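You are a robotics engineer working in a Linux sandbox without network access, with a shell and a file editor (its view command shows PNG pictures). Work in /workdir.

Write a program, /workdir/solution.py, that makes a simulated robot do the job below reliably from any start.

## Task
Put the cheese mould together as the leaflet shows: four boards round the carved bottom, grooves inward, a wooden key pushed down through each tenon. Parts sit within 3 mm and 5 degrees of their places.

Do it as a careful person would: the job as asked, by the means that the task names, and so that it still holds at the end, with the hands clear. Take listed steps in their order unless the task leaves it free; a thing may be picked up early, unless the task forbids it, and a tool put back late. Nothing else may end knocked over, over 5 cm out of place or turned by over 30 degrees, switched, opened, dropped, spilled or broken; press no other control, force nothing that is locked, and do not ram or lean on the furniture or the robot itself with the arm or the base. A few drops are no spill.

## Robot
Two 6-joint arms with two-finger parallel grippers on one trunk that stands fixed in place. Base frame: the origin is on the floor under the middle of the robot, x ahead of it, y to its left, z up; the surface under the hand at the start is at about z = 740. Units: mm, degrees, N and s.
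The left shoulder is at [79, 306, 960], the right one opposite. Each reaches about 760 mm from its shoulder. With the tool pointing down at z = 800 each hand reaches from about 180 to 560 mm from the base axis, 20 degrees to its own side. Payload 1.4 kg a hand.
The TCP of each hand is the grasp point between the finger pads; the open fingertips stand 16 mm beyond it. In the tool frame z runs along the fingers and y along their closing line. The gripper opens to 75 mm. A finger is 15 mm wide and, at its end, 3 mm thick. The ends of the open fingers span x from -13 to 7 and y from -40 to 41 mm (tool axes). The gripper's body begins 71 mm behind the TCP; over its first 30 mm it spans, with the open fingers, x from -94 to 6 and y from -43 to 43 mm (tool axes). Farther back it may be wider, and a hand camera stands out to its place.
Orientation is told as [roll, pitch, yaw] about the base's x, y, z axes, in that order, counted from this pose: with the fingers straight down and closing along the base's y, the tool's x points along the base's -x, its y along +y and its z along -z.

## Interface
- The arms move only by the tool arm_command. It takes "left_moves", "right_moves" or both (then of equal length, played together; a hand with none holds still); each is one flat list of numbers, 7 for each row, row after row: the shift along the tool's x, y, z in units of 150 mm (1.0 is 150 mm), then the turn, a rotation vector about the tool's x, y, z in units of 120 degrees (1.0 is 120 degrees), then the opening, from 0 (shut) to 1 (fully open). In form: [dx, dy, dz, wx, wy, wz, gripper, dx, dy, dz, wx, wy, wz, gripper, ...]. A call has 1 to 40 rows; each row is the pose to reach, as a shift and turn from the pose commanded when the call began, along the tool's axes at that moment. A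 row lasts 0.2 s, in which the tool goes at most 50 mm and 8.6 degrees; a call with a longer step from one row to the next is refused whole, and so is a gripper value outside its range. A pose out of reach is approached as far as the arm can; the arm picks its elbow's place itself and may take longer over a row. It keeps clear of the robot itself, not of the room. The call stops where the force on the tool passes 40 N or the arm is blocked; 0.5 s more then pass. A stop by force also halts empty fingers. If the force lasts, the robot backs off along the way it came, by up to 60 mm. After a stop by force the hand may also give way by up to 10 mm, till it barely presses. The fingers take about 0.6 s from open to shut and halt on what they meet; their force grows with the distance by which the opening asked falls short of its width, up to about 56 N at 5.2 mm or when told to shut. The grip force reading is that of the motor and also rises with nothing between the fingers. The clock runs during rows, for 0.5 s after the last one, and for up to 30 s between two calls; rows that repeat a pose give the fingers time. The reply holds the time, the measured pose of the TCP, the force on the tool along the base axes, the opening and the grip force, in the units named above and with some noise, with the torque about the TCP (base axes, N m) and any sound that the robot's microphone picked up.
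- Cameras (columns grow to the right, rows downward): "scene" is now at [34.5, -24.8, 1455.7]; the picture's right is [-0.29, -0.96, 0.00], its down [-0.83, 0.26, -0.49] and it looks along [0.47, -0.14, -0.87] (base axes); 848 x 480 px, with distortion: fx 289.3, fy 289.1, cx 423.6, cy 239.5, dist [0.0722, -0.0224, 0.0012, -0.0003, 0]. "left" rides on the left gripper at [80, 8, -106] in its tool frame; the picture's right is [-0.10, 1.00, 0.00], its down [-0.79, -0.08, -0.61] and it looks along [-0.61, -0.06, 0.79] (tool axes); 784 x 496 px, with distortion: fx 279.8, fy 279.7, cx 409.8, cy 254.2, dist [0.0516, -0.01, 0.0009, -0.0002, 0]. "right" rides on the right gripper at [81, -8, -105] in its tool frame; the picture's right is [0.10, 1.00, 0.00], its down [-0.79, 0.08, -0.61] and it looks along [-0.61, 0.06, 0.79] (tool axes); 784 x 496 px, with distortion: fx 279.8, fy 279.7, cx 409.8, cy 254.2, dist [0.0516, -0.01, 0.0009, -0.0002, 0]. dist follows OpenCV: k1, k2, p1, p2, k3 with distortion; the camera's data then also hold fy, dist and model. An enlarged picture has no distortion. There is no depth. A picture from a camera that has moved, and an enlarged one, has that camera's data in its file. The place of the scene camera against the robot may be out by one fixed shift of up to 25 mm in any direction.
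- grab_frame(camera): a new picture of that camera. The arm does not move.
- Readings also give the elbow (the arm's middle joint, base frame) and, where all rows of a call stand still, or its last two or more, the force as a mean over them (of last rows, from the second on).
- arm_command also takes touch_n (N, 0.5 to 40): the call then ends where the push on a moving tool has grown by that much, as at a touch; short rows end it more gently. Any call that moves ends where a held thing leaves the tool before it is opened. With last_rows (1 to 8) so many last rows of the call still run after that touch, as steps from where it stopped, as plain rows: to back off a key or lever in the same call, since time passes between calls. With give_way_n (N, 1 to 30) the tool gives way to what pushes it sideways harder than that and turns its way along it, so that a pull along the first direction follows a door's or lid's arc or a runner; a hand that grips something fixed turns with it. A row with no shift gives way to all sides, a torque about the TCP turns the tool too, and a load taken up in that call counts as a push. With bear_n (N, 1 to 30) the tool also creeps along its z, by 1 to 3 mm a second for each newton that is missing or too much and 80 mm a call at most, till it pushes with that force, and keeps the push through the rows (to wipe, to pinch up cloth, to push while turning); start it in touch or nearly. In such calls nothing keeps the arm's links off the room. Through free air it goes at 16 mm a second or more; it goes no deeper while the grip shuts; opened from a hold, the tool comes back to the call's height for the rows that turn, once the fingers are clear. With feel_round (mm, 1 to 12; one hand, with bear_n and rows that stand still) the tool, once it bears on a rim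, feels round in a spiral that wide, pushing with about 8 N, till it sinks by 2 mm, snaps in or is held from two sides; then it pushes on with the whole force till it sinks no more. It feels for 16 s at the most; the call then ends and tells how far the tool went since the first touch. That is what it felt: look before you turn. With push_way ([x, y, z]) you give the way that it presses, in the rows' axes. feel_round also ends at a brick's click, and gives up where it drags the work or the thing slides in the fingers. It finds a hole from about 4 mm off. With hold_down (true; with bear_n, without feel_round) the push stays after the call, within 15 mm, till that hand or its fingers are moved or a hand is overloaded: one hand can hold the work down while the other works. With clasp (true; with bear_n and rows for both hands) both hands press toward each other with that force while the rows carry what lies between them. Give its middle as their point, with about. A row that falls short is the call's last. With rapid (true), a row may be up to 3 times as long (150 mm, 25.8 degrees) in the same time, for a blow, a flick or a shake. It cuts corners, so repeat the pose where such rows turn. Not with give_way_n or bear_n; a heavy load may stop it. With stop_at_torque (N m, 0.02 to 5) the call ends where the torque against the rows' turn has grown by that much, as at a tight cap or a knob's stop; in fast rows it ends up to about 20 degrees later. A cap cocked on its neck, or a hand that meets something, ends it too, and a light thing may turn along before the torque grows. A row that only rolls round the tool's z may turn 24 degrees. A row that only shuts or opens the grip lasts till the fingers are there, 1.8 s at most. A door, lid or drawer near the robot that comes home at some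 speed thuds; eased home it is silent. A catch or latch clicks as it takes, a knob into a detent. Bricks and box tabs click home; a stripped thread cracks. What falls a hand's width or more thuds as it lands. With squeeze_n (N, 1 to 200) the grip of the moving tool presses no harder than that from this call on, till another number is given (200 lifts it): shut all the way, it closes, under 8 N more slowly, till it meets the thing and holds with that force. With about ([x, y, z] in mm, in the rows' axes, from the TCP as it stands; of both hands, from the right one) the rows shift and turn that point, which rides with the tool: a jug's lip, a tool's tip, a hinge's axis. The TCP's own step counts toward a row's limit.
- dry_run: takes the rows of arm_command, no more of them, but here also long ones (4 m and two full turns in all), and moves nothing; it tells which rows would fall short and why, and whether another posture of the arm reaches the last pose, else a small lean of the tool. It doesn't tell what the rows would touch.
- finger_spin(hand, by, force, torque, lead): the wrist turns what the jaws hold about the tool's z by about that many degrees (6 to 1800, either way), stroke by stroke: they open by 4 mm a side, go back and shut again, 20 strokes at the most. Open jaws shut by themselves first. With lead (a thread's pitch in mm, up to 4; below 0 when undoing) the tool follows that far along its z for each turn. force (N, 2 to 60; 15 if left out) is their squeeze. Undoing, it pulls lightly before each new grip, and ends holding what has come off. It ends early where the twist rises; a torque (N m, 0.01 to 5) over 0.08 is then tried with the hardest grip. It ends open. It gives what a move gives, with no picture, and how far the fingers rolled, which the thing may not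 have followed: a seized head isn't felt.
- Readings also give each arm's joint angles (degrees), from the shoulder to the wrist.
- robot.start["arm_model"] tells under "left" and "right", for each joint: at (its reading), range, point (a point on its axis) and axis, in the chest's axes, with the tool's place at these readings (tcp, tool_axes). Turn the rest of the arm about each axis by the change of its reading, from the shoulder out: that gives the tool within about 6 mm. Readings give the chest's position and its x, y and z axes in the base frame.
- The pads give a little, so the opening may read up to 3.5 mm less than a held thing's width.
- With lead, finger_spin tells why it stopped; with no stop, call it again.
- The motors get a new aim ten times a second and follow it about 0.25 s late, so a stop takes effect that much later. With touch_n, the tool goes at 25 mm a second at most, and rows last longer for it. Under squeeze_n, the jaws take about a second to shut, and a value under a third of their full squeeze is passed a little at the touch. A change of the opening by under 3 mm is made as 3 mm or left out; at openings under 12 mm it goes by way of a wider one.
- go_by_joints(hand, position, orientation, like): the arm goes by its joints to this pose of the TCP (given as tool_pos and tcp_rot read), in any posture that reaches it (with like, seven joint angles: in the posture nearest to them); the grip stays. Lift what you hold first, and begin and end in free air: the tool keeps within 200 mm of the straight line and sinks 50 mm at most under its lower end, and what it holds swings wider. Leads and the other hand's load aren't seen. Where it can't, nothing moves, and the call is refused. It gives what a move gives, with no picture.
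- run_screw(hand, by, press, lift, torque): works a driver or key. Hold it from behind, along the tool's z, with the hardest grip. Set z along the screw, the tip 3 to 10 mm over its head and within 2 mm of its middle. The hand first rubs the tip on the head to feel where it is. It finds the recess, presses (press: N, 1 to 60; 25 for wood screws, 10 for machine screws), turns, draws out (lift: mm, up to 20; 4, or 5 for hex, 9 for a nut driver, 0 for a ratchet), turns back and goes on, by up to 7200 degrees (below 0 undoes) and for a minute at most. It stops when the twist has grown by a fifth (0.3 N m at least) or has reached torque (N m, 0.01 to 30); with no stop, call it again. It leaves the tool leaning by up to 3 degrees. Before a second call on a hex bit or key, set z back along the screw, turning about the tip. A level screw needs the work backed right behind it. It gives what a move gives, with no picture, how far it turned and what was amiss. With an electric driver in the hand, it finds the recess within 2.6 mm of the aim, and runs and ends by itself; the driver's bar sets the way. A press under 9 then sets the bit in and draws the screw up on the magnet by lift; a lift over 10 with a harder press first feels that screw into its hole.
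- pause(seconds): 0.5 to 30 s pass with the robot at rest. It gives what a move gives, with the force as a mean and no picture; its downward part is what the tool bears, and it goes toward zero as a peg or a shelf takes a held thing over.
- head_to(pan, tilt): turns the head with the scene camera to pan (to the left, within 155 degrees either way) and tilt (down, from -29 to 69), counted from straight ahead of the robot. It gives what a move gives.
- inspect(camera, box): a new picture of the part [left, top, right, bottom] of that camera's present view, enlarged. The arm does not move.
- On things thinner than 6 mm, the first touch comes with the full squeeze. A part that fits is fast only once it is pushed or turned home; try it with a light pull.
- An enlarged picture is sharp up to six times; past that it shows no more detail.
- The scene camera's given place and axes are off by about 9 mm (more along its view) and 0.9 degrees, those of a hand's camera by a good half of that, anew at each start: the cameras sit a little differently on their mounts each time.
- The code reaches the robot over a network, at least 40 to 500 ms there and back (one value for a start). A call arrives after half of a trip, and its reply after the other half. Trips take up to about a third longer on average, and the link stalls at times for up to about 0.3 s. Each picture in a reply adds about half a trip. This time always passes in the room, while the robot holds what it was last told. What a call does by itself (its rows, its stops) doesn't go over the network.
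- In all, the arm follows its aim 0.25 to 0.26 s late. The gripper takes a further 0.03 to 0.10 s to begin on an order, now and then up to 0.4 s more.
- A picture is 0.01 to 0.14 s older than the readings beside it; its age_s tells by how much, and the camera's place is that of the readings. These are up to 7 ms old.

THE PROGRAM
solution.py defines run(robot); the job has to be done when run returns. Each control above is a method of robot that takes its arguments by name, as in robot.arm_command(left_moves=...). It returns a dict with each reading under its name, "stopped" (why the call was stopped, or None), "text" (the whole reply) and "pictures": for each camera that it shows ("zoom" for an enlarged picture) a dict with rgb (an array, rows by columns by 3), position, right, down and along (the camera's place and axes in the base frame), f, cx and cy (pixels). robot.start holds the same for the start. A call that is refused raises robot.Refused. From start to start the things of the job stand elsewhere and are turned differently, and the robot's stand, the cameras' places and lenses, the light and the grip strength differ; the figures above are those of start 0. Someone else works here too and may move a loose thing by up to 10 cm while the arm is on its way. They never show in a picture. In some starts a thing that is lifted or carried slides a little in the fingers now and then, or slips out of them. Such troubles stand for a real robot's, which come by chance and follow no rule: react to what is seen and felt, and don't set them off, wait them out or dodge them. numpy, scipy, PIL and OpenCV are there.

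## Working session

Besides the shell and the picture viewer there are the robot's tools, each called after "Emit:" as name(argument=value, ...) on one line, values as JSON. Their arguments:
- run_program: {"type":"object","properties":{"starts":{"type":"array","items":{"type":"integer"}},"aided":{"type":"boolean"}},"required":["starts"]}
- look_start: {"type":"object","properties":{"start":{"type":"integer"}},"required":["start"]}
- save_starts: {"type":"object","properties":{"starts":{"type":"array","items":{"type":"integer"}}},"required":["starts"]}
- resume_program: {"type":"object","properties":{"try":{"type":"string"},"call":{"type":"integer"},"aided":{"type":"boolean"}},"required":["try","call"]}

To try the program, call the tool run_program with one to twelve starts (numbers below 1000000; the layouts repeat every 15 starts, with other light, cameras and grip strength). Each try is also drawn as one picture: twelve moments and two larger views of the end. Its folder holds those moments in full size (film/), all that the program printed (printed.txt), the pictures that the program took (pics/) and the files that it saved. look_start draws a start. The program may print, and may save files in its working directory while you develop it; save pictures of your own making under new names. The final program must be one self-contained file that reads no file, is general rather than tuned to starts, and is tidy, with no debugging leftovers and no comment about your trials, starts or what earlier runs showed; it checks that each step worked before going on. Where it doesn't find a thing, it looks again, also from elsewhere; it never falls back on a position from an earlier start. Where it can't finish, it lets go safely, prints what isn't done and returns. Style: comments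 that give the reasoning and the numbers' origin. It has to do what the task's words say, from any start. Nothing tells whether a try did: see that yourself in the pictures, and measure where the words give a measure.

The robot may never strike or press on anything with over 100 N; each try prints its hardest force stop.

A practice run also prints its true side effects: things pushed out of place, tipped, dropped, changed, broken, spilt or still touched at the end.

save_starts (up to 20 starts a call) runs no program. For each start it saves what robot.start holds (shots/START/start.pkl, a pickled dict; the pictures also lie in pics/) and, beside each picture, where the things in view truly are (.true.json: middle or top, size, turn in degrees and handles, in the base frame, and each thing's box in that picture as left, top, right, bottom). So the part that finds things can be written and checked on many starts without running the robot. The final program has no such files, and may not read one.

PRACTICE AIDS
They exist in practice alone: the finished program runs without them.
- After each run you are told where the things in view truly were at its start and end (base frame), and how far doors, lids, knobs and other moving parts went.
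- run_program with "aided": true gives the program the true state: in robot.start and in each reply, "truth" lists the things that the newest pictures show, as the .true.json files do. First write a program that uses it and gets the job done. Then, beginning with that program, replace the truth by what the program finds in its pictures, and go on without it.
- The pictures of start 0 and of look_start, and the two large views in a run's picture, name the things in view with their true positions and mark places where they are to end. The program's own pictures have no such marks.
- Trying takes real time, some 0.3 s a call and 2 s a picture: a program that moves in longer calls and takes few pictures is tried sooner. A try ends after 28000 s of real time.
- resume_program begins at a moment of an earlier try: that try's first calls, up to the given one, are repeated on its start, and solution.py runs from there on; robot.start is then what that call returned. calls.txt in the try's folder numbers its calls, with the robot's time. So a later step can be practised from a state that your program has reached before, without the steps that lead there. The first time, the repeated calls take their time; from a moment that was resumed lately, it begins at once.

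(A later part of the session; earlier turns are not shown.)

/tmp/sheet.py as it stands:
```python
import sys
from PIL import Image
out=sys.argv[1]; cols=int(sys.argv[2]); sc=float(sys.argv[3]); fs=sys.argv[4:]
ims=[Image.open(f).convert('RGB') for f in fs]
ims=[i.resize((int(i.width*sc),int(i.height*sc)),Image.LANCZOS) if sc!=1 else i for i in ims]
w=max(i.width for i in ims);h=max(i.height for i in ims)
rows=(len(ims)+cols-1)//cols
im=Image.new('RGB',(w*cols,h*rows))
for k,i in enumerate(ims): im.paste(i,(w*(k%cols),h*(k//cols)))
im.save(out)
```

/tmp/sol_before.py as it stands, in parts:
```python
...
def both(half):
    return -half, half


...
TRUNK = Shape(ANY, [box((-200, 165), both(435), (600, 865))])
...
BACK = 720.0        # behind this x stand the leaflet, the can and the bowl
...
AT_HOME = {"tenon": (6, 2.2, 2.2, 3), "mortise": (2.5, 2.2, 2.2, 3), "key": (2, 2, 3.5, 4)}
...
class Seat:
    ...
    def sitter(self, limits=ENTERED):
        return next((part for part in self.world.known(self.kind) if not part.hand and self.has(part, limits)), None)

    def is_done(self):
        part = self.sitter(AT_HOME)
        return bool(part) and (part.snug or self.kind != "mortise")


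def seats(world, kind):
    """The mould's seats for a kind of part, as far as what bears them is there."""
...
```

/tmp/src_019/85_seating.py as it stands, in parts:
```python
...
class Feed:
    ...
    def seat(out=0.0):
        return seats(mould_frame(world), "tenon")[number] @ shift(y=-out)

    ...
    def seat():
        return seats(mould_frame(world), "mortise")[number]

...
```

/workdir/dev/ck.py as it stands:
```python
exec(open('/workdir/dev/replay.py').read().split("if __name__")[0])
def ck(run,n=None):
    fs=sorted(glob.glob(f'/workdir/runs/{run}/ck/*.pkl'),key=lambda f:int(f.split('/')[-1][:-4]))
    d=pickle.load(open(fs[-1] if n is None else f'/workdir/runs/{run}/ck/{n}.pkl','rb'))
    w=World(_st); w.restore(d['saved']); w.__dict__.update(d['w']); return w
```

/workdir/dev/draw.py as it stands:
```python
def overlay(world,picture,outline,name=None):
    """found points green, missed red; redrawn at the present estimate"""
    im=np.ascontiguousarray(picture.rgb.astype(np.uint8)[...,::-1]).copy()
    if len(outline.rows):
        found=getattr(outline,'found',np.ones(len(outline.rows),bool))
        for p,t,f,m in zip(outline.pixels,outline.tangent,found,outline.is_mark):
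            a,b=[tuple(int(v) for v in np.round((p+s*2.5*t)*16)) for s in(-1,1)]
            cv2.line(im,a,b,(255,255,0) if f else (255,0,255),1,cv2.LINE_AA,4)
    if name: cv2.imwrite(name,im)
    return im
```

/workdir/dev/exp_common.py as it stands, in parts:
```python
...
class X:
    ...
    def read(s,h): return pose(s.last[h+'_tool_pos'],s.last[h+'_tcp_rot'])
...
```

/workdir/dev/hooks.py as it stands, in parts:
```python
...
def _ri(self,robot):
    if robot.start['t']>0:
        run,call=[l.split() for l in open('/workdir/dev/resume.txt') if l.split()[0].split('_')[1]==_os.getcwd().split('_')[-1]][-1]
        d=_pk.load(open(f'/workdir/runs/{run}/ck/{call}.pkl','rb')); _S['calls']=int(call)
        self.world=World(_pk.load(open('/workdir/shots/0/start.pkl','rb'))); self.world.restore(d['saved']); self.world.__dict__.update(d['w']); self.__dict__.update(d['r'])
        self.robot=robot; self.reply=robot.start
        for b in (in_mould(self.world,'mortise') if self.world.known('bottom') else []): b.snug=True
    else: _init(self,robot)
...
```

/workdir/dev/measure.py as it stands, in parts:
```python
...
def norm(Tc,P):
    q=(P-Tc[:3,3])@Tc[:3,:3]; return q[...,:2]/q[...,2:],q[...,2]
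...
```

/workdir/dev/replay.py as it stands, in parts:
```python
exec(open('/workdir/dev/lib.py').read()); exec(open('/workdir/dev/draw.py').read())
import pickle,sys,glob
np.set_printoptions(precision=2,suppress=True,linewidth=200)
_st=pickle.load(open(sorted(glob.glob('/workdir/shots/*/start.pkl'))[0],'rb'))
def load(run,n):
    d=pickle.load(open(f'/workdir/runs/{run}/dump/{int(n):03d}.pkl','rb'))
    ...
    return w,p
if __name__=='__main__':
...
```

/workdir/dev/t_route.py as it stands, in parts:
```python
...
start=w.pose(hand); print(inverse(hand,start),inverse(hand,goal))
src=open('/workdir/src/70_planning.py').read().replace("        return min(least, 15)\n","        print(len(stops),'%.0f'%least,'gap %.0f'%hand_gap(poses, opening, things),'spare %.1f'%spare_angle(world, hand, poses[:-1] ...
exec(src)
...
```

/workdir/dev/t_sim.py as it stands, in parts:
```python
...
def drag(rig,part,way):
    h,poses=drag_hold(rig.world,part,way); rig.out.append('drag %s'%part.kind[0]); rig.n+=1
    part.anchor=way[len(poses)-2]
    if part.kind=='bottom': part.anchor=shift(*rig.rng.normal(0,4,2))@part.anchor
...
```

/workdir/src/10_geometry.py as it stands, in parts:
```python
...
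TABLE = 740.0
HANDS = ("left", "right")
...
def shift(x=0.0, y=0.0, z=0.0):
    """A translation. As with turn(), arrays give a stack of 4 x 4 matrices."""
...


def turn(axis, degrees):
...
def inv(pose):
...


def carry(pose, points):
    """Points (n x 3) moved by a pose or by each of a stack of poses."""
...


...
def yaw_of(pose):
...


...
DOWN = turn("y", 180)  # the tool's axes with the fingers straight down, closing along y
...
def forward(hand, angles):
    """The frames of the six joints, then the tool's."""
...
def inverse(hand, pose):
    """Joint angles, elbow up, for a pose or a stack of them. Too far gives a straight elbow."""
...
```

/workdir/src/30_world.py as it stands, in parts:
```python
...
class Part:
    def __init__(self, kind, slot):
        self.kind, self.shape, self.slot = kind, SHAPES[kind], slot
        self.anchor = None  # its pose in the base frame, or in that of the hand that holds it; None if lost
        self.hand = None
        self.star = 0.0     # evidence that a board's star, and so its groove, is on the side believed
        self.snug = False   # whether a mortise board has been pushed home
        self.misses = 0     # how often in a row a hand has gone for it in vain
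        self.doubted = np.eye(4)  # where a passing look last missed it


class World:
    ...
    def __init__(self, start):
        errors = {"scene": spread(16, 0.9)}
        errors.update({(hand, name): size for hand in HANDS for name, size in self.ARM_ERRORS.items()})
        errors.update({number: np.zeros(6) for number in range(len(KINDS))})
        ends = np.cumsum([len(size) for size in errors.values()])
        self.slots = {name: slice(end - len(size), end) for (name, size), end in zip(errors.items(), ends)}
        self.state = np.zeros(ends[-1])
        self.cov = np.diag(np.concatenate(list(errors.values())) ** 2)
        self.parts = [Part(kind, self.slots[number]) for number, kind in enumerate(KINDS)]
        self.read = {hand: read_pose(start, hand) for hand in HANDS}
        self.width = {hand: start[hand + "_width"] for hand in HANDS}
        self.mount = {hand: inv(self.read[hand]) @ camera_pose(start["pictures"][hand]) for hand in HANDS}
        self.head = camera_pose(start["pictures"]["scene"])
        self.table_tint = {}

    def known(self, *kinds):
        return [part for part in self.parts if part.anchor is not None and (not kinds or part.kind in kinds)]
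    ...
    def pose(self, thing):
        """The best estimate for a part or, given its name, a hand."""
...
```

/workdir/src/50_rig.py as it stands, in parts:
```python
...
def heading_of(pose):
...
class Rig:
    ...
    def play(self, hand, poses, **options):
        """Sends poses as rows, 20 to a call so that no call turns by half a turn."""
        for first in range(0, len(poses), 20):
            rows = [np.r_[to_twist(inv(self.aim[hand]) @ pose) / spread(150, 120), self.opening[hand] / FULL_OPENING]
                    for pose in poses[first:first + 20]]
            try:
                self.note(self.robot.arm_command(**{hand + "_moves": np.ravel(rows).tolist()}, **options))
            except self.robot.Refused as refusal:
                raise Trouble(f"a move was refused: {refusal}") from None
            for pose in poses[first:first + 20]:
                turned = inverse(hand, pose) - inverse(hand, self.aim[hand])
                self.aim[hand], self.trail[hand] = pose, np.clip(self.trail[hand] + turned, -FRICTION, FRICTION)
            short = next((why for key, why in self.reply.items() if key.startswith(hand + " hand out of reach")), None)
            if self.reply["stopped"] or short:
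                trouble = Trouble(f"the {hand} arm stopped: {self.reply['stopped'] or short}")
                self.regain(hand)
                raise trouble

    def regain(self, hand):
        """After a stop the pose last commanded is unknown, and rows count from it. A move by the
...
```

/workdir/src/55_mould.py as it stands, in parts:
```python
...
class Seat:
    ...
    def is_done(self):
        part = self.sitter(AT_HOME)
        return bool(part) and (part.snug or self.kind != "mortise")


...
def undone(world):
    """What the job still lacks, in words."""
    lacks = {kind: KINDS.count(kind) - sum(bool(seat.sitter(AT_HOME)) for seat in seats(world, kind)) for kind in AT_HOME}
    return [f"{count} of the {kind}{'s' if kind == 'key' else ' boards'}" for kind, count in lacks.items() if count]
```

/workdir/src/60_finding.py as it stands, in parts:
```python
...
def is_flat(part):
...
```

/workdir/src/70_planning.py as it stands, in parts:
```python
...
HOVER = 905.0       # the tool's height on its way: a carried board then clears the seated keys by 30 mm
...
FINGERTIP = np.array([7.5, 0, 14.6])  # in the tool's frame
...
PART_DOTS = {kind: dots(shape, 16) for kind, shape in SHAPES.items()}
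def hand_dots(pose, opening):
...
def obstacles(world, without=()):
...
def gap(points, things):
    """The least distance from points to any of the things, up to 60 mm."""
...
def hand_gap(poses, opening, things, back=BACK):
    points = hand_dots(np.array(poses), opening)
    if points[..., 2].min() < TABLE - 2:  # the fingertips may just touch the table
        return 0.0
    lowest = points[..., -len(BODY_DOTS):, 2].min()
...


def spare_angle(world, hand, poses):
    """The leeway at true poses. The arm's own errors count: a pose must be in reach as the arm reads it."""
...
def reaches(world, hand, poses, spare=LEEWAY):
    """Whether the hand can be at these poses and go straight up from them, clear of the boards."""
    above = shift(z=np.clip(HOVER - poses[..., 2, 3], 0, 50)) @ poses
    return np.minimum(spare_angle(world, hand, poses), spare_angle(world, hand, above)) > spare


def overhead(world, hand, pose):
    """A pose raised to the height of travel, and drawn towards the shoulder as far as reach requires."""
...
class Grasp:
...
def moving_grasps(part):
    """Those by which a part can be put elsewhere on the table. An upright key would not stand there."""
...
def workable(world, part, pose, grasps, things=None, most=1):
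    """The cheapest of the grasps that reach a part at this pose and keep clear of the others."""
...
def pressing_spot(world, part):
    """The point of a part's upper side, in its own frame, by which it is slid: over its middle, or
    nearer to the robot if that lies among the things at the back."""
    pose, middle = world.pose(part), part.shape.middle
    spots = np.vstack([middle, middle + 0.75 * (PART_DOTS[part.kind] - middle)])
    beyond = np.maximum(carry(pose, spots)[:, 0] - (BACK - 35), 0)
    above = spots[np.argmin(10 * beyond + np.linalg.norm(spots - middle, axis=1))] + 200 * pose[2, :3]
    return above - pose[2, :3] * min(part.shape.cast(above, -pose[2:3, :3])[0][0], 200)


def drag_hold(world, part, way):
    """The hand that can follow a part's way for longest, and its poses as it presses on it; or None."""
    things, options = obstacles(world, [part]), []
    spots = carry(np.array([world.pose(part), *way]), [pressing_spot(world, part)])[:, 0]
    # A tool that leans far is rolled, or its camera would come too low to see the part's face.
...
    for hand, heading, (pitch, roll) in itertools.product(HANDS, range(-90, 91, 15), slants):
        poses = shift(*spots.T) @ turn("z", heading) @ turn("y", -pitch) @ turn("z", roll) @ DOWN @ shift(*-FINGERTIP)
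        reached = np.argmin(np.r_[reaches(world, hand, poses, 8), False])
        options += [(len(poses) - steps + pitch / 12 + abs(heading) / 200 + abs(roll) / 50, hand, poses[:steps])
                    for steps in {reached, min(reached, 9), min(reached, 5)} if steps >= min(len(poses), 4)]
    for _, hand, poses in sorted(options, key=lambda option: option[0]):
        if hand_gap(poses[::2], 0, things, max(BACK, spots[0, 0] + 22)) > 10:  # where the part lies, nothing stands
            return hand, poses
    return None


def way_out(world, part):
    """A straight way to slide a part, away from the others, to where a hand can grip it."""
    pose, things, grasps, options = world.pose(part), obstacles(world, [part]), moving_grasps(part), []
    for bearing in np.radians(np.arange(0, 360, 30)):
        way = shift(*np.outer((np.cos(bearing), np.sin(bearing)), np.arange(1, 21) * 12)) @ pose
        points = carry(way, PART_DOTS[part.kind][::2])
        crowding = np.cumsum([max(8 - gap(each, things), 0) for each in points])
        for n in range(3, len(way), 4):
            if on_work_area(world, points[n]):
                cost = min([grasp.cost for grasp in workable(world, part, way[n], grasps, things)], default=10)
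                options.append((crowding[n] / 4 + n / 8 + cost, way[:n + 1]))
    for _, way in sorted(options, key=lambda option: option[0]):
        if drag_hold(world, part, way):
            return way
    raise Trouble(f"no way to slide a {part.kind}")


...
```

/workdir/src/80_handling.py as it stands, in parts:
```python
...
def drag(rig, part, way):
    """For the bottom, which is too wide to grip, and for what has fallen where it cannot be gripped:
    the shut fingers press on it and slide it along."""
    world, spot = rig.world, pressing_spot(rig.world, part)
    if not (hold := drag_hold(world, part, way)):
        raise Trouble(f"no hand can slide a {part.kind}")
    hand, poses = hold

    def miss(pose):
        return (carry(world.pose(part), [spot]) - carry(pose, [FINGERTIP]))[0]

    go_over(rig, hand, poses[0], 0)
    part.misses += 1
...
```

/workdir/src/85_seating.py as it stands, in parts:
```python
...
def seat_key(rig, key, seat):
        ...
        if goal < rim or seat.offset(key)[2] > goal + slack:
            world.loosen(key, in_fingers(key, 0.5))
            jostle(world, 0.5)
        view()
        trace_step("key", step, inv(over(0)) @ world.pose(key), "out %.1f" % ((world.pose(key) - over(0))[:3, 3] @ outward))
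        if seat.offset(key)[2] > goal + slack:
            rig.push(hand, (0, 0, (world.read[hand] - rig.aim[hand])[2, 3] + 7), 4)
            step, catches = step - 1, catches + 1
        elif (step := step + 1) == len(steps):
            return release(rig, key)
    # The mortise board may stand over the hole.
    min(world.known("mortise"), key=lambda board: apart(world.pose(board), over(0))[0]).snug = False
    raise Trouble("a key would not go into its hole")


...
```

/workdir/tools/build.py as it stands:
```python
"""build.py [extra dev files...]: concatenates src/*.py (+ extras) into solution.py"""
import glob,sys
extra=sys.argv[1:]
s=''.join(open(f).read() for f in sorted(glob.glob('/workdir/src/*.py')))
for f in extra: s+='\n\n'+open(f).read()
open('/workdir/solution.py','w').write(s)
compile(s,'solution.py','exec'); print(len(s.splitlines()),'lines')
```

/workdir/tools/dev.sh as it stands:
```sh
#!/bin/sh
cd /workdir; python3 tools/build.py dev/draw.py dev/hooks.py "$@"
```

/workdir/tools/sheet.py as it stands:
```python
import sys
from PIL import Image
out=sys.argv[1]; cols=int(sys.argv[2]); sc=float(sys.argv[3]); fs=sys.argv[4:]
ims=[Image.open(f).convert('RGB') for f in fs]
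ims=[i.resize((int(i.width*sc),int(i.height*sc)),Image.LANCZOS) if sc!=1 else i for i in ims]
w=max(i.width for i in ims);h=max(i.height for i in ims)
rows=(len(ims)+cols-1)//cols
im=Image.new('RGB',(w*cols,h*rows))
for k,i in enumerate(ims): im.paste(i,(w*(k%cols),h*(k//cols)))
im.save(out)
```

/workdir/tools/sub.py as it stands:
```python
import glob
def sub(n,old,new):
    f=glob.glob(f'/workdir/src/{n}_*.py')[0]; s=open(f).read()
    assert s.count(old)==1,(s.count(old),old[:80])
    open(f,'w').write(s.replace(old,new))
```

View /workdir/pics/s.png

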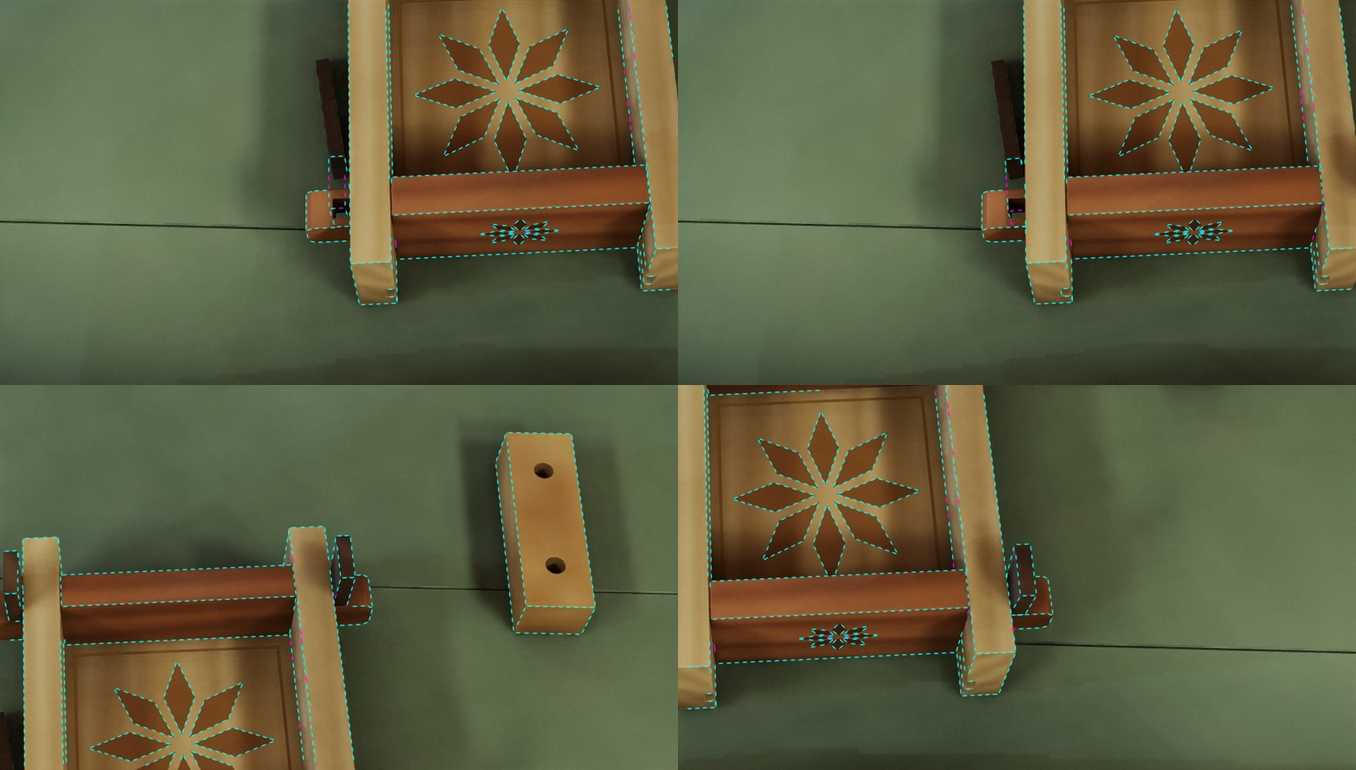

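```bash
cd /workdir; grep -n "CHECKPOINT\|DROP\|TROUBLE" logs/037_start125.txt | sed -n 5,22p | cut -c1-150; awk '/DROP/{f=1} f' logs/037_start125.txt | grep -v "pic.*scene" | sed -n 8,50p | cut -c1-170; echo ....; grep -n "CHECKPOINT\|DROP\|TROUBLE" logs/037_start122.txt | sed -n 5,14p | cut -c1-150; grep -B8 "left the tool.* in seat" logs/037_start122.txt | cut -c1-150
```

```text
174:TROUBLE the left arm stopped: stopped in row 7 (left hand): the held thing left the tool; the commanded pose is now the measured one in seat_tenon
175:CHECKPOINT 153
197:CHECKPOINT 169
214:DROP tenon [253.0 15.3 798.9]
217:TROUBLE dropped in set_down
218:CHECKPOINT 184
255:CHECKPOINT 214
272:TROUBLE the right arm stopped: row 3 (row 3: the arm would meet the robot's body; short by 5.0 mm and 0.0 degrees) in take
273:CHECKPOINT 227
292:CHECKPOINT 242
301:TROUBLE the right arm stopped: row 4 (row 4: the arm would meet the robot's body; short by 6.0 mm and 0.0 degrees) in take
302:CHECKPOINT 251
330:CHECKPOINT 278
342:TROUBLE the right arm stopped: row 3 (row 3: the arm would meet the robot's body; short by 5.0 mm and 0.0 degrees) in take
343:CHECKPOINT 291
362:CHECKPOINT 306
371:TROUBLE the right arm stopped: row 3 (row 3: the arm would meet the robot's body; short by 5.0 mm and 0.0 degrees) in take
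372:CHECKPOINT 315
  mv left 1 t293 [255.0 18.1 902.8] lag [-0.2 0.9 -3.3] F [-0.5 1.4 -1.4] w 0.0  
SURVEY
  mv left 27 t300 [190.9 541.0 964.3] lag [0.8 0.9 -0.9] F [0.9 0.4 -0.2] w 0.0  
STAND_UP tenon2@[265.4 36.0 749.0]
PARK tenon2@[265.4 36.0 749.0]
DRAG tenon2@[265.4 36.0 749.0]
  mv left 26 t319 [238.5 17.2 906.2] lag [0.3 1.6 1.2] F [2.4 -3.6 1.7] w 0.0  
  pic 100 left b0:0.92 t2:0.83
  mv left 8 t322 [237.2 15.4 785.6] lag [0.7 -1.2 2.5] F [-1.4 1.1 2.6] w 0.0  
  pic 101 left b0:0.96 t2:0.87
  mv left 8 t325 [237.0 15.7 774.4] lag [-0.5 0.0 16.5] F [-1.0 1.6 9.2] w 0.0  
  mv left 5 t327 [248.9 -2.6 775.9] lag [-15.1 23.5 16.5] F [-6.7 8.7 8.9] w 0.0  
  pic 102 left b0:0.99 t2:0.89
  mv left 3 t328 [267.8 -35.1 774.8] lag [-11.1 17.1 12.7] F [-2.2 1.3 9.9] w 0.0  
  pic 103 left b0:0.19 t2:0.91
  mv left 5 t331 [265.5 -34.9 776.8] lag [-1.6 1.0 -2.4] F [1.6 -1.2 -0.6] w 0.0  
  mv left 3 t332 [267.7 -34.6 825.5] lag [-0.7 1.4 -4.3] F [-0.7 0.2 -1.7] w 0.0  
  pic 104 left b0:0.19 t2:0.88
PARK tenon2@[279.5 8.2 749.0]
CHECKPOINT 214
TAKE tenon2@[279.5 8.2 749.0] right c7.8 o75
  mv left 4 t335 [268.3 -35.2 907.0] lag [-0.8 1.4 -3.5] F [-0.4 -0.1 -1.5] w 0.0  
  mv left 30 t342 [191.5 541.5 965.0] lag [1.6 1.1 -0.3] F [1.1 1.5 0.3] w 0.0  
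  mv right 28 t349 [252.5 -0.2 907.8] lag [4.9 -0.3 3.1] F [0.0 -0.6 0.5] w 74.7  
  pic 107 right b0:0.92 t2:0.91 m3:0.90
  mv right 8 t354 [248.8 2.3 798.9] lag [4.8 0.0 2.6] F [-1.0 0.5 0.1] w 74.7  
  pic 108 right b0:0.83 t2:0.96 m3:0.79
  mv right 4 t356 [244.8 8.4 788.6] lag [3.5 -0.0 3.2] F [0.3 0.2 0.3] w 74.7  
  mv right 5 t358 [239.1 22.9 766.6] lag [-0.2 -0.9 -1.6] F [0.6 1.4 -1.5] w 74.7  
TROUBLE the right arm stopped: row 3 (row 3: the arm would meet the robot's body; short by 5.0 mm and 0.0 degrees) in take
CHECKPOINT 227
SECURE
  mv right 3 t359 [238.8 22.2 823.6] lag [-0.7 -2.2 -3.5] F [1.3 3.2 -3.6] w 74.7  
  mv right 4 t361 [240.8 23.9 904.5] lag [0.7 -1.3 -3.3] F [0.7 -0.3 -1.2] w 74.7  
SURVEY
  mv right 29 t368 [190.9 -539.4 963.1] lag [1.1 0.3 -1.8] F [1.5 -0.1 0.2] w 74.7  
STAND_UP tenon2@[280.0 9.0 749.0]
PARK tenon2@[280.0 9.0 749.0]
CHECKPOINT 242
TAKE tenon2@[280.0 9.0 749.0] right c7.5 o75
  mv right 28 t381 [249.3 -0.6 905.8] lag [1.3 -1.5 1.3] F [0.3 -0.2 1.3] w 74.7  
  pic 121 right b0:0.92 t2:0.91 m3:0.85
  mv right 8 t384 [248.6 3.5 799.9] lag [1.1 0.4 1.5] F [-1.1 -1.2 0.7] w 74.7  
....
144:TROUBLE dropped in seat_tenon_board
145:CHECKPOINT 121
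166:CHECKPOINT 137
188:TROUBLE the right arm stopped: stopped in row 4 (right hand): the held thing left the tool; the commanded pose is now the measured one in seat_ten
189:CHECKPOINT 157
216:TROUBLE no way to slide a tenon in park
217:CHECKPOINT 175
233:TROUBLE no way to slide a tenon in park
234:CHECKPOINT 186
250:TROUBLE no way to slide a tenon in park
  pic 75 right t1:0.92 h6:0.87 k10:0.89
SEAT_TENON_BOARD tenon1@[598.2 -404.6 774.9] [290.6 -7.4 740.0]
  mv right 1 t220 [599.3 -396.3 826.4] lag [-1.3 1.7 -6.0] F [-2.7 0.5 -1.7] w 17.6  
  mv right 4 t222 [576.1 -392.7 900.4] lag [-0.9 1.5 -10.6] F [6.6 -1.3 -1.1] w 17.6  
  mv right 36 t230 [267.3 -13.8 901.5] lag [0.8 -0.8 -3.4] F [1.2 2.1 -0.2] w 17.6  
  pic 76 scene m3:0.93 h5:0.91 k7:0.74 k8:0.74
  pic 77 right b0:0.99 t1:0.92 t2:0.91 m3:0.83 h5:0.85
  mv right 7 t234 [266.7 -13.3 864.6] lag [0.2 -0.5 -1.5] F [1.7 2.1 0.1] w 0.0  
TROUBLE the right arm stopped: stopped in row 4 (right hand): the held thing left the tool; the commanded pose is now the measured one in seat_tenon_b
```

```bash
cd /workdir; cat dev/t_trunk.py | head -30; cat > /tmp/t.py <<'EOF'
import sys,time; __name__='x'
exec(open('/workdir/dev/ck.py').read())
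w=ck('037_start125',227); h='right'
T=w.pose(h); print(T, inverse(h,w.read[h]))
for name,pts in(('true',hand_dots(T,75)),('read',hand_dots(w.read[h],75))):
    print(name,gap(pts,[(TRUNK,np.eye(4))]), pts[pts[:,0].argsort()[:6]].round(0).tolist())
for f in forward(h,inverse(h,w.read[h])): print(f[:3,3])
w=ck('037_start122',175)
for p in w.known(): print(p.kind,w.pose(p)[:3,3],yaw_of(w.pose(p)),is_flat(p))
EOF
python3 /tmp/t.py; python3 tools/sheet.py pics/s.png 2 0.8 runs/037_start122/ov/080.jpg runs/037_start125/ov/108.jpg
```

```text
import sys; __name__='x'
exec(open('/workdir/dev/t_fit.py').read())
ims=[]
for f in [logs()[5]]:
    st,truth,log=pickle.load(open(f,'rb')); w=World(st)
    for k,pose in true_parts(truth):
        part=next(p for p in w.parts if p.kind==k and p.anchor is None); w.put(part,pose,flat_spread(pose,.5,.5) if k!='key' else spread(.7,2))
    for n,e in enumerate(log):
        p=feed(w,e); absorb(w,p,parts=[] if e[0]=='fingers' else None,fingers=e[0]=='fingers')
        if n in(0,11):
            eye=w.camera(p.camera)[0]; im=np.ascontiguousarray((255*(p.rgb/255)**.6).astype(np.uint8)[...,::-1])
            for (x,z),c in(((165,890),(0,0,255)),((165,840),(0,255,255)),((165,790),(0,255,0)),((700,740),(255,0,255))):
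                P=np.c_[np.full(81,x),np.linspace(-400,400,81),np.full(81,z)]; u,d=p.project(eye,P)
                for q in u[d>20]:
                    if abs(q).max()<3000: cv2.circle(im,tuple(int(v) for v in q),1,c,-1)
            ims.append(cv2.resize(im,(848,500)))
cv2.imwrite('/tmp/s.png',np.hstack(ims))
[[  0.33  -0.91  -0.24 239.08]
 [ -0.74  -0.41   0.54  22.89]
 [ -0.59   0.    -0.81 766.61]
 [  0.     0.     0.     1.  ]] [ 54.51  29.12 123.73   3.24 -30.96 -59.21]
true 6.046645493545071 [[171.0, 15.0, 861.0], [173.0, 15.0, 856.0], [173.0, 10.0, 857.0], [174.0, 13.0, 854.0], [174.0, 42.0, 873.0], [175.0, 6.0, 854.0]]
read 2.857236682676273 [[168.0, 53.0, 876.0], [168.0, 27.0, 862.0], [170.0, 28.0, 857.0], [171.0, 45.0, 887.0], [171.0, 26.0, 856.0], [171.0, 22.0, 858.0]]
[  60. -300.  960.]
[  71.61 -283.71  960.  ]
[ 146.19 -179.11 1190.63]
[ 242.09  -44.59 1000.02]
[259.5  -20.17 932.37]
[259.5  -20.17 932.37]
[242.4  47.4 775.1]
bottom [357.62  -9.92 740.  ] 87.50005481617194 False
tenon [245.7  -27.52 749.  ] -82.32388683573491 True
tenon [594.35 -14.69 740.  ] -55.77286941874827 False
mortise [317.94 210.69 740.  ] 165.11714135953676 False
mortise [ 490.02 -226.56  740.  ] 9.05862509008959 False
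holder [517.08 306.94 740.  ] 0.8595445648491679 False
holder [ 526.89 -285.37  740.  ] 1.0291681125613246 False
key [487.41 306.2  741.86] 90.25747651029081 False
key [547.63 307.16 741.94] 90.80674951392133 False
key [ 497.46 -285.8   741.58] 92.4687695597254 False
key [ 557.54 -284.98  741.71] 91.04591625937452 False
```

View /workdir/pics/s.png

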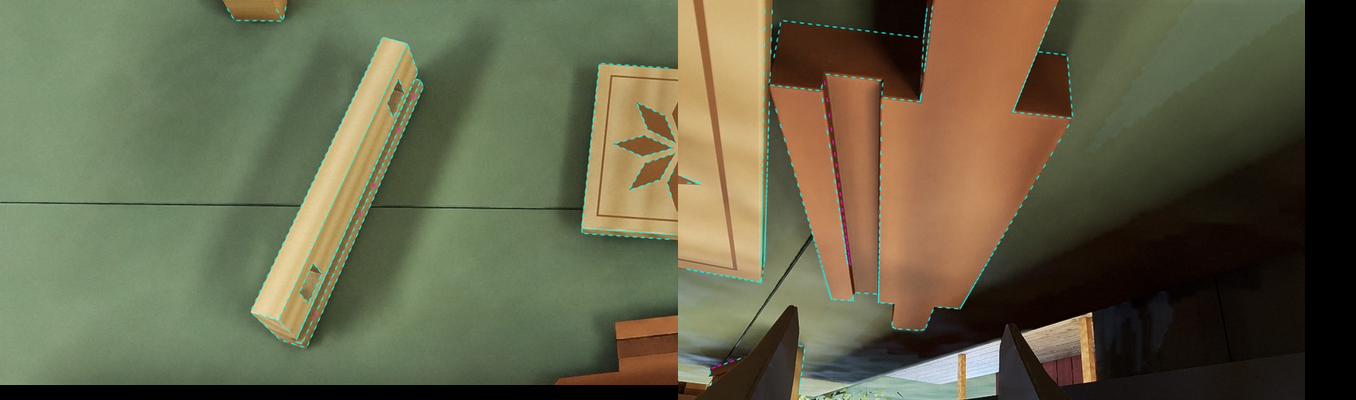

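```bash
cd /workdir; cat > /tmp/e.py <<'EOF'
exec(open('/workdir/tools/sub.py').read())
# trunk margin
sub(70,'''    return min(gap(points, things + [(TRUNK, np.eye(4))]), lowest - TABLE, back - points[..., 0].max())''',
'''    trunk = gap(points, [(TRUNK, np.eye(4))]) - 12  # the arm itself keeps that far off
    return min(gap(points, things), trunk, lowest - TABLE, back - points[..., 0].max())''')
# blocked poses
sub(30,'''        self.table_tint = {}
''','''        self.table_tint = {}
        self.blocked = {hand: [] for hand in HANDS}  # poses at which an arm could go no farther
''')
sub(50,'''                self.regain(hand)
''','''                self.world.blocked[hand] += [self.world.pose(hand)] if short else []
                self.regain(hand)
''')
sub(70,'''    """Whether the hand can be at these poses and go straight up from them, clear of the boards."""
    above = shift(z=np.clip(HOVER - poses[..., 2, 3], 0, 50)) @ poses
    return np.minimum(spare_angle(world, hand, poses), spare_angle(world, hand, above)) > spare
''','''    """Whether the hand can be at these poses and go straight up from them, clear of the boards.
    Where it has been blocked twice, within 40 mm and 8 degrees, it is not sent again."""
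    above = shift(z=np.clip(HOVER - poses[..., 2, 3], 0, 50)) @ poses
    blocks = sum(np.linalg.norm((poses - pose) * (200, 200, 200, 1), axis=(-2, -1)) < 40 for pose in world.blocked[hand])
    return (np.minimum(spare_angle(world, hand, poses), spare_angle(world, hand, above)) > spare) & (blocks < 2)
''')
# pressing spot
sub(70,'''    """The point of a part's upper side, in its own frame, by which it is slid: over its middle, or
    nearer to the robot if that lies among the things at the back."""''','''    """The point of a part's upper side, in its own frame, by which it is slid: over its middle,
    unless that lies close to the trunk or among the things at the back."""''')
sub(70,'''    beyond = np.maximum(carry(pose, spots)[:, 0] - (BACK - 35), 0)
''','''    ahead = carry(pose, spots)[:, 0]
    beyond = abs(ahead - np.clip(ahead, 255, BACK - 35))
''')
sub(70,'range(-90, 91, 15), slants','range(-135, 136, 15), slants')
sub(70,'np.radians(np.arange(0, 360, 30)):','np.radians(np.arange(0, 360, 15)):')
# keys count once pushed home
sub(30,'# whether a mortise board has been pushed home','# whether a hand has pushed it home, and has not gripped it since')
sub(55,'''        part = self.sitter(AT_HOME)
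        return bool(part) and (part.snug or self.kind != "mortise")
''','''        """Pictures alone do not settle it for a mortise board, which must be home more closely than
        they tell, or for a key, which looks much like one that lies behind its hole."""
        part = self.sitter(AT_HOME)
        return bool(part) and (part.snug or self.kind == "tenon")
''')
sub(55,'sum(bool(seat.sitter(AT_HOME)) for seat in seats(world, kind))','sum(seat.is_done() for seat in seats(world, kind))')
sub(85,'''        elif (step := step + 1) == len(steps):
''','''        elif (step := step + 1) == len(steps):
            key.snug = True
''')
EOF
python3 /tmp/e.py; sed -i "s/for b in (in_mould(self.world,'mortise') if/for b in (in_mould(self.world,'mortise','key') if/" dev/hooks.py; sh tools/dev.sh; cat > /tmp/t.py <<'EOF'
import sys,time; __name__='x'
exec(open('/workdir/dev/ck.py').read())
for run,n in (('037_start122',175),('037_start125',227),('037_start125',214)):
  w=ck(run,n)
  p=[p for p in w.known('tenon') if is_flat(p)][0]; print(run,carry(w.pose(p),[p.shape.middle,pressing_spot(w,p)]))
  for k in range(4):
    g=workable(w,p,w.pose(p),moving_grasps(p))
    if g: print('grippable',g[0].hand,g[0].cost); break
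    t=time.time(); way=way_out(w,p); print(way[-1][:3,3],len(way),time.time()-t, min(gap(carry(x,PART_DOTS['tenon']),obstacles(w,[p])) for x in way))
    h,poses=drag_hold(w,p,way); print(h,len(poses),poses[0][:3,2]); p.anchor=way[len(poses)-2]
EOF
python3 /tmp/t.py
```

```text
2388 lines
037_start122 [[213.99 -31.79 749.  ]
 [243.59 -71.69 758.  ]]
[287.27 -51.52 749.  ] 4 0.6212539672851562 3.904323102813521
left 5 [ 0. -0. -1.]
grippable left 0.0
037_start125 [[250.81  -4.28 749.  ]
 [256.95  -1.48 758.  ]]
[304.77 -83.72 749.  ] 8 1.2958383560180664 0.0
left 9 [ 0. -0. -1.]
grippable right 0.0
037_start125 [[250.42  -5.22 749.  ]
 [256.55  -2.4  758.  ]]
[304.33 -84.55 749.  ] 8 2.9835567474365234 0.0
left 9 [ 0. -0. -1.]
grippable right 0.0
```

```bash
cd /workdir; printf '037_start119 620\n037_start122 157\n037_start125 184\n' >> dev/resume.txt; (timeout 500 python3 dev/t_sim.py 0 40 > /tmp/sim_a.txt 2>&1 &) ; timeout 500 python3 dev/t_sim.py 40 80 > /tmp/sim_b.txt 2>&1; sleep 15; cat /tmp/sim_a.txt /tmp/sim_b.txt | awk '$2!="ok" || $6>0' | cut -c1-600; wc -l /tmp/sim_?.txt
```

```text
  40 /tmp/sim_a.txt
  40 /tmp/sim_b.txt
  80 total
```

Emit:
resume_program(try="037_start119", call=620)

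```text
start 119: the program ran to its end; ended at 1545 s after 317 calls; force stops 0; side effects: none; picture: runs/038_start119/film.png
truly, at the start (base frame, mm): carved mould bottom middle [604.0, 188.0, 751.0], turned 21.0 degrees; tenon board middle [312.0, 114.0, 772.0], turned -13.0 degrees; mortise board middle [383.0, 484.0, 772.0], turned 11.0 degrees; tenon board middle [434.0, -35.0, 772.0], turned 160.0 degrees; mortise board middle [559.0, -123.0, 772.0], turned 5.0 degrees; wooden key middle [452.0, 395.0, 773.0], turned -90.0 degrees; wooden key middle [512.0, 395.0, 773.0], turned -90.0 degrees; wooden key middle [452.0, -195.0, 773.0], turned -90.0 degrees; wooden key middle [512.0, -195.0, 773.0], turned -90.0 degrees
truly, at the end (base frame, mm): carved mould bottom middle [348.0, -1.0, 751.0], turned 4.0 degrees; tenon board middle [415.0, 3.0, 772.0], turned 94.0 degrees; mortise board middle [343.0, 66.0, 772.0], turned -176.0 degrees; tenon board middle [281.0, -7.0, 772.0], turned -86.0 degrees; mortise board middle [354.0, -69.0, 772.0], turned 4.0 degrees; wooden key middle [408.0, 84.0, 794.0], turned -176.0 degrees; wooden key middle [339.0, 87.0, 749.0], turned -168.0 degrees; wooden key middle [452.0, -195.0, 773.0], turned -90.0 degrees; wooden key middle [512.0, -195.0, 773.0], turned -90.0 degrees
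in park pic 117: Looking again: no way to slide a key.
in park pic 128: Looking again: no way to slide a key.
in park pic 139: Looking again: no way to slide a key.
in park pic 150: Looking again: no way to slide a key.
in park pic 161: Looking again: no way to slide a key.
in park pic 172: Looking again: no way to slide a key.
in park pic 183: Looking again: no way to slide a key.
in park pic 194: Looking again: no way to slide a key.
in park pic 205: Looking again: no way to slide a key.
in park pic 216: Looking again: no way to slide a key.
in park pic 227: Looking again: no way to slide a key.
in park pic 238: Looking again: no way to slide a key.
in park pic 249: Looking again: no way to slide a key.
in park pic 260: Looking again: no way to slide a key.
Not in place: 3 of the keys
real 4094 s, 271 pictures
```

Emit:
resume_program(try="037_start122", call=157)

```text
start 122: the program ran to its end; ended at 786 s after 450 calls; force stops 0; side effects: none; picture: runs/039_start122/film.png
truly, at the start (base frame, mm): carved mould bottom middle [444.0, -95.0, 751.0], turned 167.0 degrees; tenon board middle [604.0, -27.0, 772.0], turned -57.0 degrees; mortise board middle [424.0, 125.0, 772.0], turned -156.0 degrees; tenon board middle [610.0, -410.0, 772.0], turned 54.0 degrees; mortise board middle [496.0, -236.0, 772.0], turned 8.0 degrees; wooden key middle [502.0, 295.0, 773.0], turned -90.0 degrees; wooden key middle [562.0, 295.0, 773.0], turned -90.0 degrees; wooden key middle [502.0, -295.0, 773.0], turned -90.0 degrees; wooden key middle [562.0, -295.0, 773.0], turned -90.0 degrees
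truly, at the end (base frame, mm): carved mould bottom middle [368.0, -14.0, 751.0], turned 177.0 degrees; tenon board middle [301.0, -10.0, 772.0], turned -93.0 degrees; mortise board middle [372.0, 53.0, 772.0], turned 177.0 degrees; tenon board middle [435.0, -18.0, 772.0], turned 87.0 degrees; mortise board middle [365.0, -81.0, 772.0], turned -3.0 degrees; wooden key middle [439.0, 63.0, 794.0], turned 176.0 degrees; wooden key middle [305.0, 71.0, 794.0], turned 177.0 degrees; wooden key middle [430.0, -99.0, 794.0], turned 177.0 degrees; wooden key middle [297.0, -91.0, 794.0], turned 177.0 degrees
The mould is together.
real 776 s, 216 pictures
```

Emit:
resume_program(try="037_start125", call=184)

```text
start 125: the program ran to its end; ended at 1220 s after 624 calls; force stops 0; side effects: none; picture: runs/040_start125/film.png
truly, at the start (base frame, mm): carved mould bottom middle [468.0, -47.0, 751.0], turned 16.0 degrees; tenon board middle [594.0, 119.0, 772.0], turned -19.0 degrees; mortise board middle [374.0, 128.0, 772.0], turned -175.0 degrees; tenon board middle [335.0, 64.0, 772.0], turned -175.0 degrees; mortise board middle [668.0, -200.0, 772.0], turned 94.0 degrees; wooden key middle [452.0, 245.0, 773.0], turned -90.0 degrees; wooden key middle [512.0, 245.0, 773.0], turned -90.0 degrees; wooden key middle [452.0, -345.0, 773.0], turned -90.0 degrees; wooden key middle [512.0, -345.0, 773.0], turned -90.0 degrees
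truly, at the end (base frame, mm): carved mould bottom middle [370.0, 14.0, 751.0], turned 2.0 degrees; tenon board middle [437.0, 17.0, 772.0], turned 92.0 degrees; mortise board middle [368.0, 82.0, 772.0], turned -178.0 degrees; tenon board middle [303.0, 12.0, 772.0], turned -88.0 degrees; mortise board middle [372.0, -53.0, 772.0], turned 2.0 degrees; wooden key middle [434.0, 97.0, 794.0], turned -178.0 degrees; wooden key middle [301.0, 92.0, 794.0], turned -178.0 degrees; wooden key middle [440.0, -65.0, 794.0], turned -178.0 degrees; wooden key middle [305.0, -70.0, 794.0], turned -178.0 degrees
in set_down pic 68: Looking again: the left arm stopped: stopped in row 4 (left hand): the held thing left the tool; the commanded pose is now the measured one.
The mould is together.
real 1178 s, 270 pictures
```

```bash
cd /workdir; cat > /tmp/e.py <<'EOF'
exec(open('/workdir/tools/sub.py').read())
s=open('/workdir/src/70_planning.py').read()
a=s.index('def drag_hold('); b=s.index('def way_out(')
new='''def pressing_holds(world, part):
    """Grasps that set the shut fingertips on a part's pressing spot."""
    things, pose, holds = obstacles(world, [part]), world.pose(part), []
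    spot = carry(pose, [pressing_spot(world, part)])[0]
    # A tool that leans far is rolled, or its camera would come too low to see the part's face.
    slants = [(pitch, 0) for pitch in (0, 12, 24, 36)] + list(itertools.product((24, 33, 42, 50), both(75)))
    for hand, heading, (pitch, roll) in itertools.product(HANDS, range(-135, 136, 15), slants):
        press = shift(*spot) @ turn("z", heading) @ turn("y", -pitch) @ turn("z", roll) @ DOWN @ shift(*-FINGERTIP)
        # Where the part lies, none of the things at the back can stand.
        if reaches(world, hand, press, 8) and (room := hand_gap([press], 0, things, max(BACK, spot[0] + 22))) > 2:
            cost = pitch / 12 + abs(heading) / 200 + abs(roll) / 50 + 2 * max(10 - room, 0)
            holds.append(Grasp(hand, inv(pose) @ press, inv(pose) @ press, 0, cost))
    return holds


def drag_hold(world, part, way, holds):
    """The hand that can follow a part's way for longest, and its poses on it; or None. The room
    round the hand may be tight at first, but must not get any tighter."""
    things, pose, options = obstacles(world, [part]), world.pose(part), []
    for grasp in holds:
        poses = shift(*(np.array([pose, *way]) - pose)[:, :3, 3].T) @ pose @ grasp.hold
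        reached = np.argmin(np.r_[reaches(world, grasp.hand, poses, 8), False])
        options += [(len(poses) - steps + grasp.cost, grasp.hand, poses[:steps])
                    for steps in {reached, min(reached, 9), min(reached, 5)} if steps >= min(len(poses), 4)]
    for _, hand, poses in sorted(options, key=lambda option: option[0]):
        if hand_gap(poses[2::2], 0, things, np.inf) > min(hand_gap(poses[:1], 0, things, np.inf) - 1, 10):
            return hand, poses
    return None


'''
open('/workdir/src/70_planning.py','w').write(s[:a]+new+s[b:])
sub(70,'''    for _, way in sorted(options, key=lambda option: option[0]):
        if drag_hold(world, part, way):
''','''    holds = pressing_holds(world, part)
    for _, way in sorted(options, key=lambda option: option[0])[:20]:
        if drag_hold(world, part, way, holds):
''')
sub(80,'drag_hold(world, part, way))','drag_hold(world, part, way, pressing_holds(world, part)))')
sub(70,'poses[2::2], 0, things, np.inf','poses[::-2], 0, things, np.inf')
EOF
python3 /tmp/e.py; sed -i 's/drag_hold(rig.world,part,way)/drag_hold(rig.world,part,way,pressing_holds(rig.world,part))/' dev/t_sim.py;  sh tools/dev.sh; cat > /tmp/t.py <<'EOF'
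import sys,time; __name__='x'
exec(open('/workdir/dev/ck.py').read())
for run,n in (('038_start119',None),('032_start113',None),('037_start122',175),('037_start125',227)):
  w=ck(run,n)
  p=[p for p in w.known('tenon','key') if is_flat(p)][0]; print(run,carry(w.pose(p),[p.shape.middle,pressing_spot(w,p)]),w.pose(p)[2,:3])
  for k in range(4):
    g=workable(w,p,w.pose(p),moving_grasps(p))
    if g: print('grippable',g[0].hand,g[0].cost); break
    t=time.time(); H=pressing_holds(w,p); print(len(H),'holds',time.time()-t)
    t=time.time(); way=way_out(w,p); print(way[-1][:3,3],len(way),time.time()-t, min(gap(carry(x,PART_DOTS[p.kind]),obstacles(w,[p])) for x in way))
    h,poses=drag_hold(w,p,way,H); print(h,len(poses),poses[0][:3,2],heading_of(poses[0]),hand_gap(poses,0,obstacles(w,[p]))); p.anchor=way[len(poses)-2]
EOF
python3 /tmp/t.py; grep -v "^  mv" runs/038_start119/log.txt | grep "TUMB\|TAKE\|STAND\|TROU\|CHECK" | head -14 | cut -c1-150
```

```text
2402 lines
038_start119 [[298.51 -38.02 775.06]
 [298.51 -38.02 779.27]] [ 0.48 -0.83 -0.28]
0 holds 0.35489702224731445
CHECKPOINT 622
TUMBLED 22 3 [300.3 91.6 740.0] [291.4 66.3 798.7][-16.0 136.6 -103.5] 6s
TUMBLED 35 3 [294.3 -589.9 740.0] [277.7 -536.3 788.5][-100.0 -51.0 93.4] 6s
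TUMBLED 44 1 [902.4 -63.9 740.0] [847.5 -79.2 809.6][-134.3 49.7 49.4] 2s
TUMBLED 54 1 [879.0 779.4 740.0] [858.0 767.1 758.3][12.9 -90.2 83.7] 2s
TUMBLED 66 1 [877.8 -786.8 740.0] [865.4 -760.2 750.5][5.0 113.1 -55.5] 2s
TUMBLED 87 1 [786.3 267.1 740.0] [780.1 290.8 733.0][38.6 83.3 -146.8] 2s
TUMBLED 100 3 [282.9 68.9 740.0] [301.7 -16.9 769.4][14.1 122.3 128.9] 6s
TUMBLED 116 3 [295.9 -89.6 740.0] [310.3 -65.3 771.3][-74.5 6.8 32.7] 6s
STAND_UP key8@[295.0 -7.1 788.6]
TROUBLE no way to slide a key in park
CHECKPOINT 781
STAND_UP key8@[295.7 -8.5 783.7]
TROUBLE no way to slide a key in parkTraceback (most recent call last):
  File "/tmp/t.py", line 10, in <module>
    t=time.time(); way=way_out(w,p); print(way[-1][:3,3],len(way),time.time()-t, min(gap(carry(x,PART_DOTS[p.kind]),obstacles(w,[p])) for x in way))
                       ~~~~~~~^^^^^
  File "/workdir/src/70_planning.py", line 356, in way_out
    raise Trouble(f"no way to slide a {part.kind}")
x.Trouble: no way to slide a key
```

```bash
cd /workdir; python3 dev/t_tum.py 038_start119 22; grep -v "^  mv" runs/038_start119/log.txt | sed -n 1,45p | grep "k8" | cut -c1-130; cp pics/s.png pics/s1.png;  python3 dev/t_tum.py 038_start119 116; python3 tools/sheet.py pics/s.png 2 0.7 pics/s1.png pics/s.png
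```

```text
22 3 [[298.2   37.28 790.33]] [ 0.   -0.96 -0.27]
  pic 12 scene h5:0.96 k8:0.19
  pic 13 scene h5:0.96 k8:0.22
  pic 14 scene b0:0.98 t1:0.95 m3:0.83 m4:0.83 h6:0.94 k7:0.83 k8:0.25 k9:0.93 k10:0.92
  pic 15 scene b0:0.98 t2:0.92 m3:0.90 m4:0.92 k8:0.64
  pic 16 scene b0:0.98 t1:0.76 t2:0.92 m3:0.91 m4:0.91 k8:0.35
  pic 17 scene k8:0.34
  pic 23 left b0:0.98 t2:0.95 m3:0.87 m4:0.97 k8:0.35
  pic 23 left b0:0.99 t2:0.95 m3:0.87 m4:0.97 k8:0.36
  pic 23 left b0:0.99 t2:0.95 m3:0.87 m4:0.97 k8:0.36
  pic 23 left b0:0.98 t2:0.95 m3:0.87 m4:0.97 k8:0.35
  pic 28 left t2:0.97 m4:0.95 k8:0.14
  pic 29 left t2:0.88 m3:0.94 k8:0.14
  pic 36 right k8:0.07
  pic 36 right k8:0.05
  pic 36 right k8:0.05
  pic 36 right k8:0.07
  pic 40 right b0:0.94 t1:0.94 m3:0.95 k8:0.35
  pic 41 right t2:0.89 m4:0.97 k8:0.12
116 3 [[303.13 -36.42 780.05]] [-0.39 -0.87  0.28]
```

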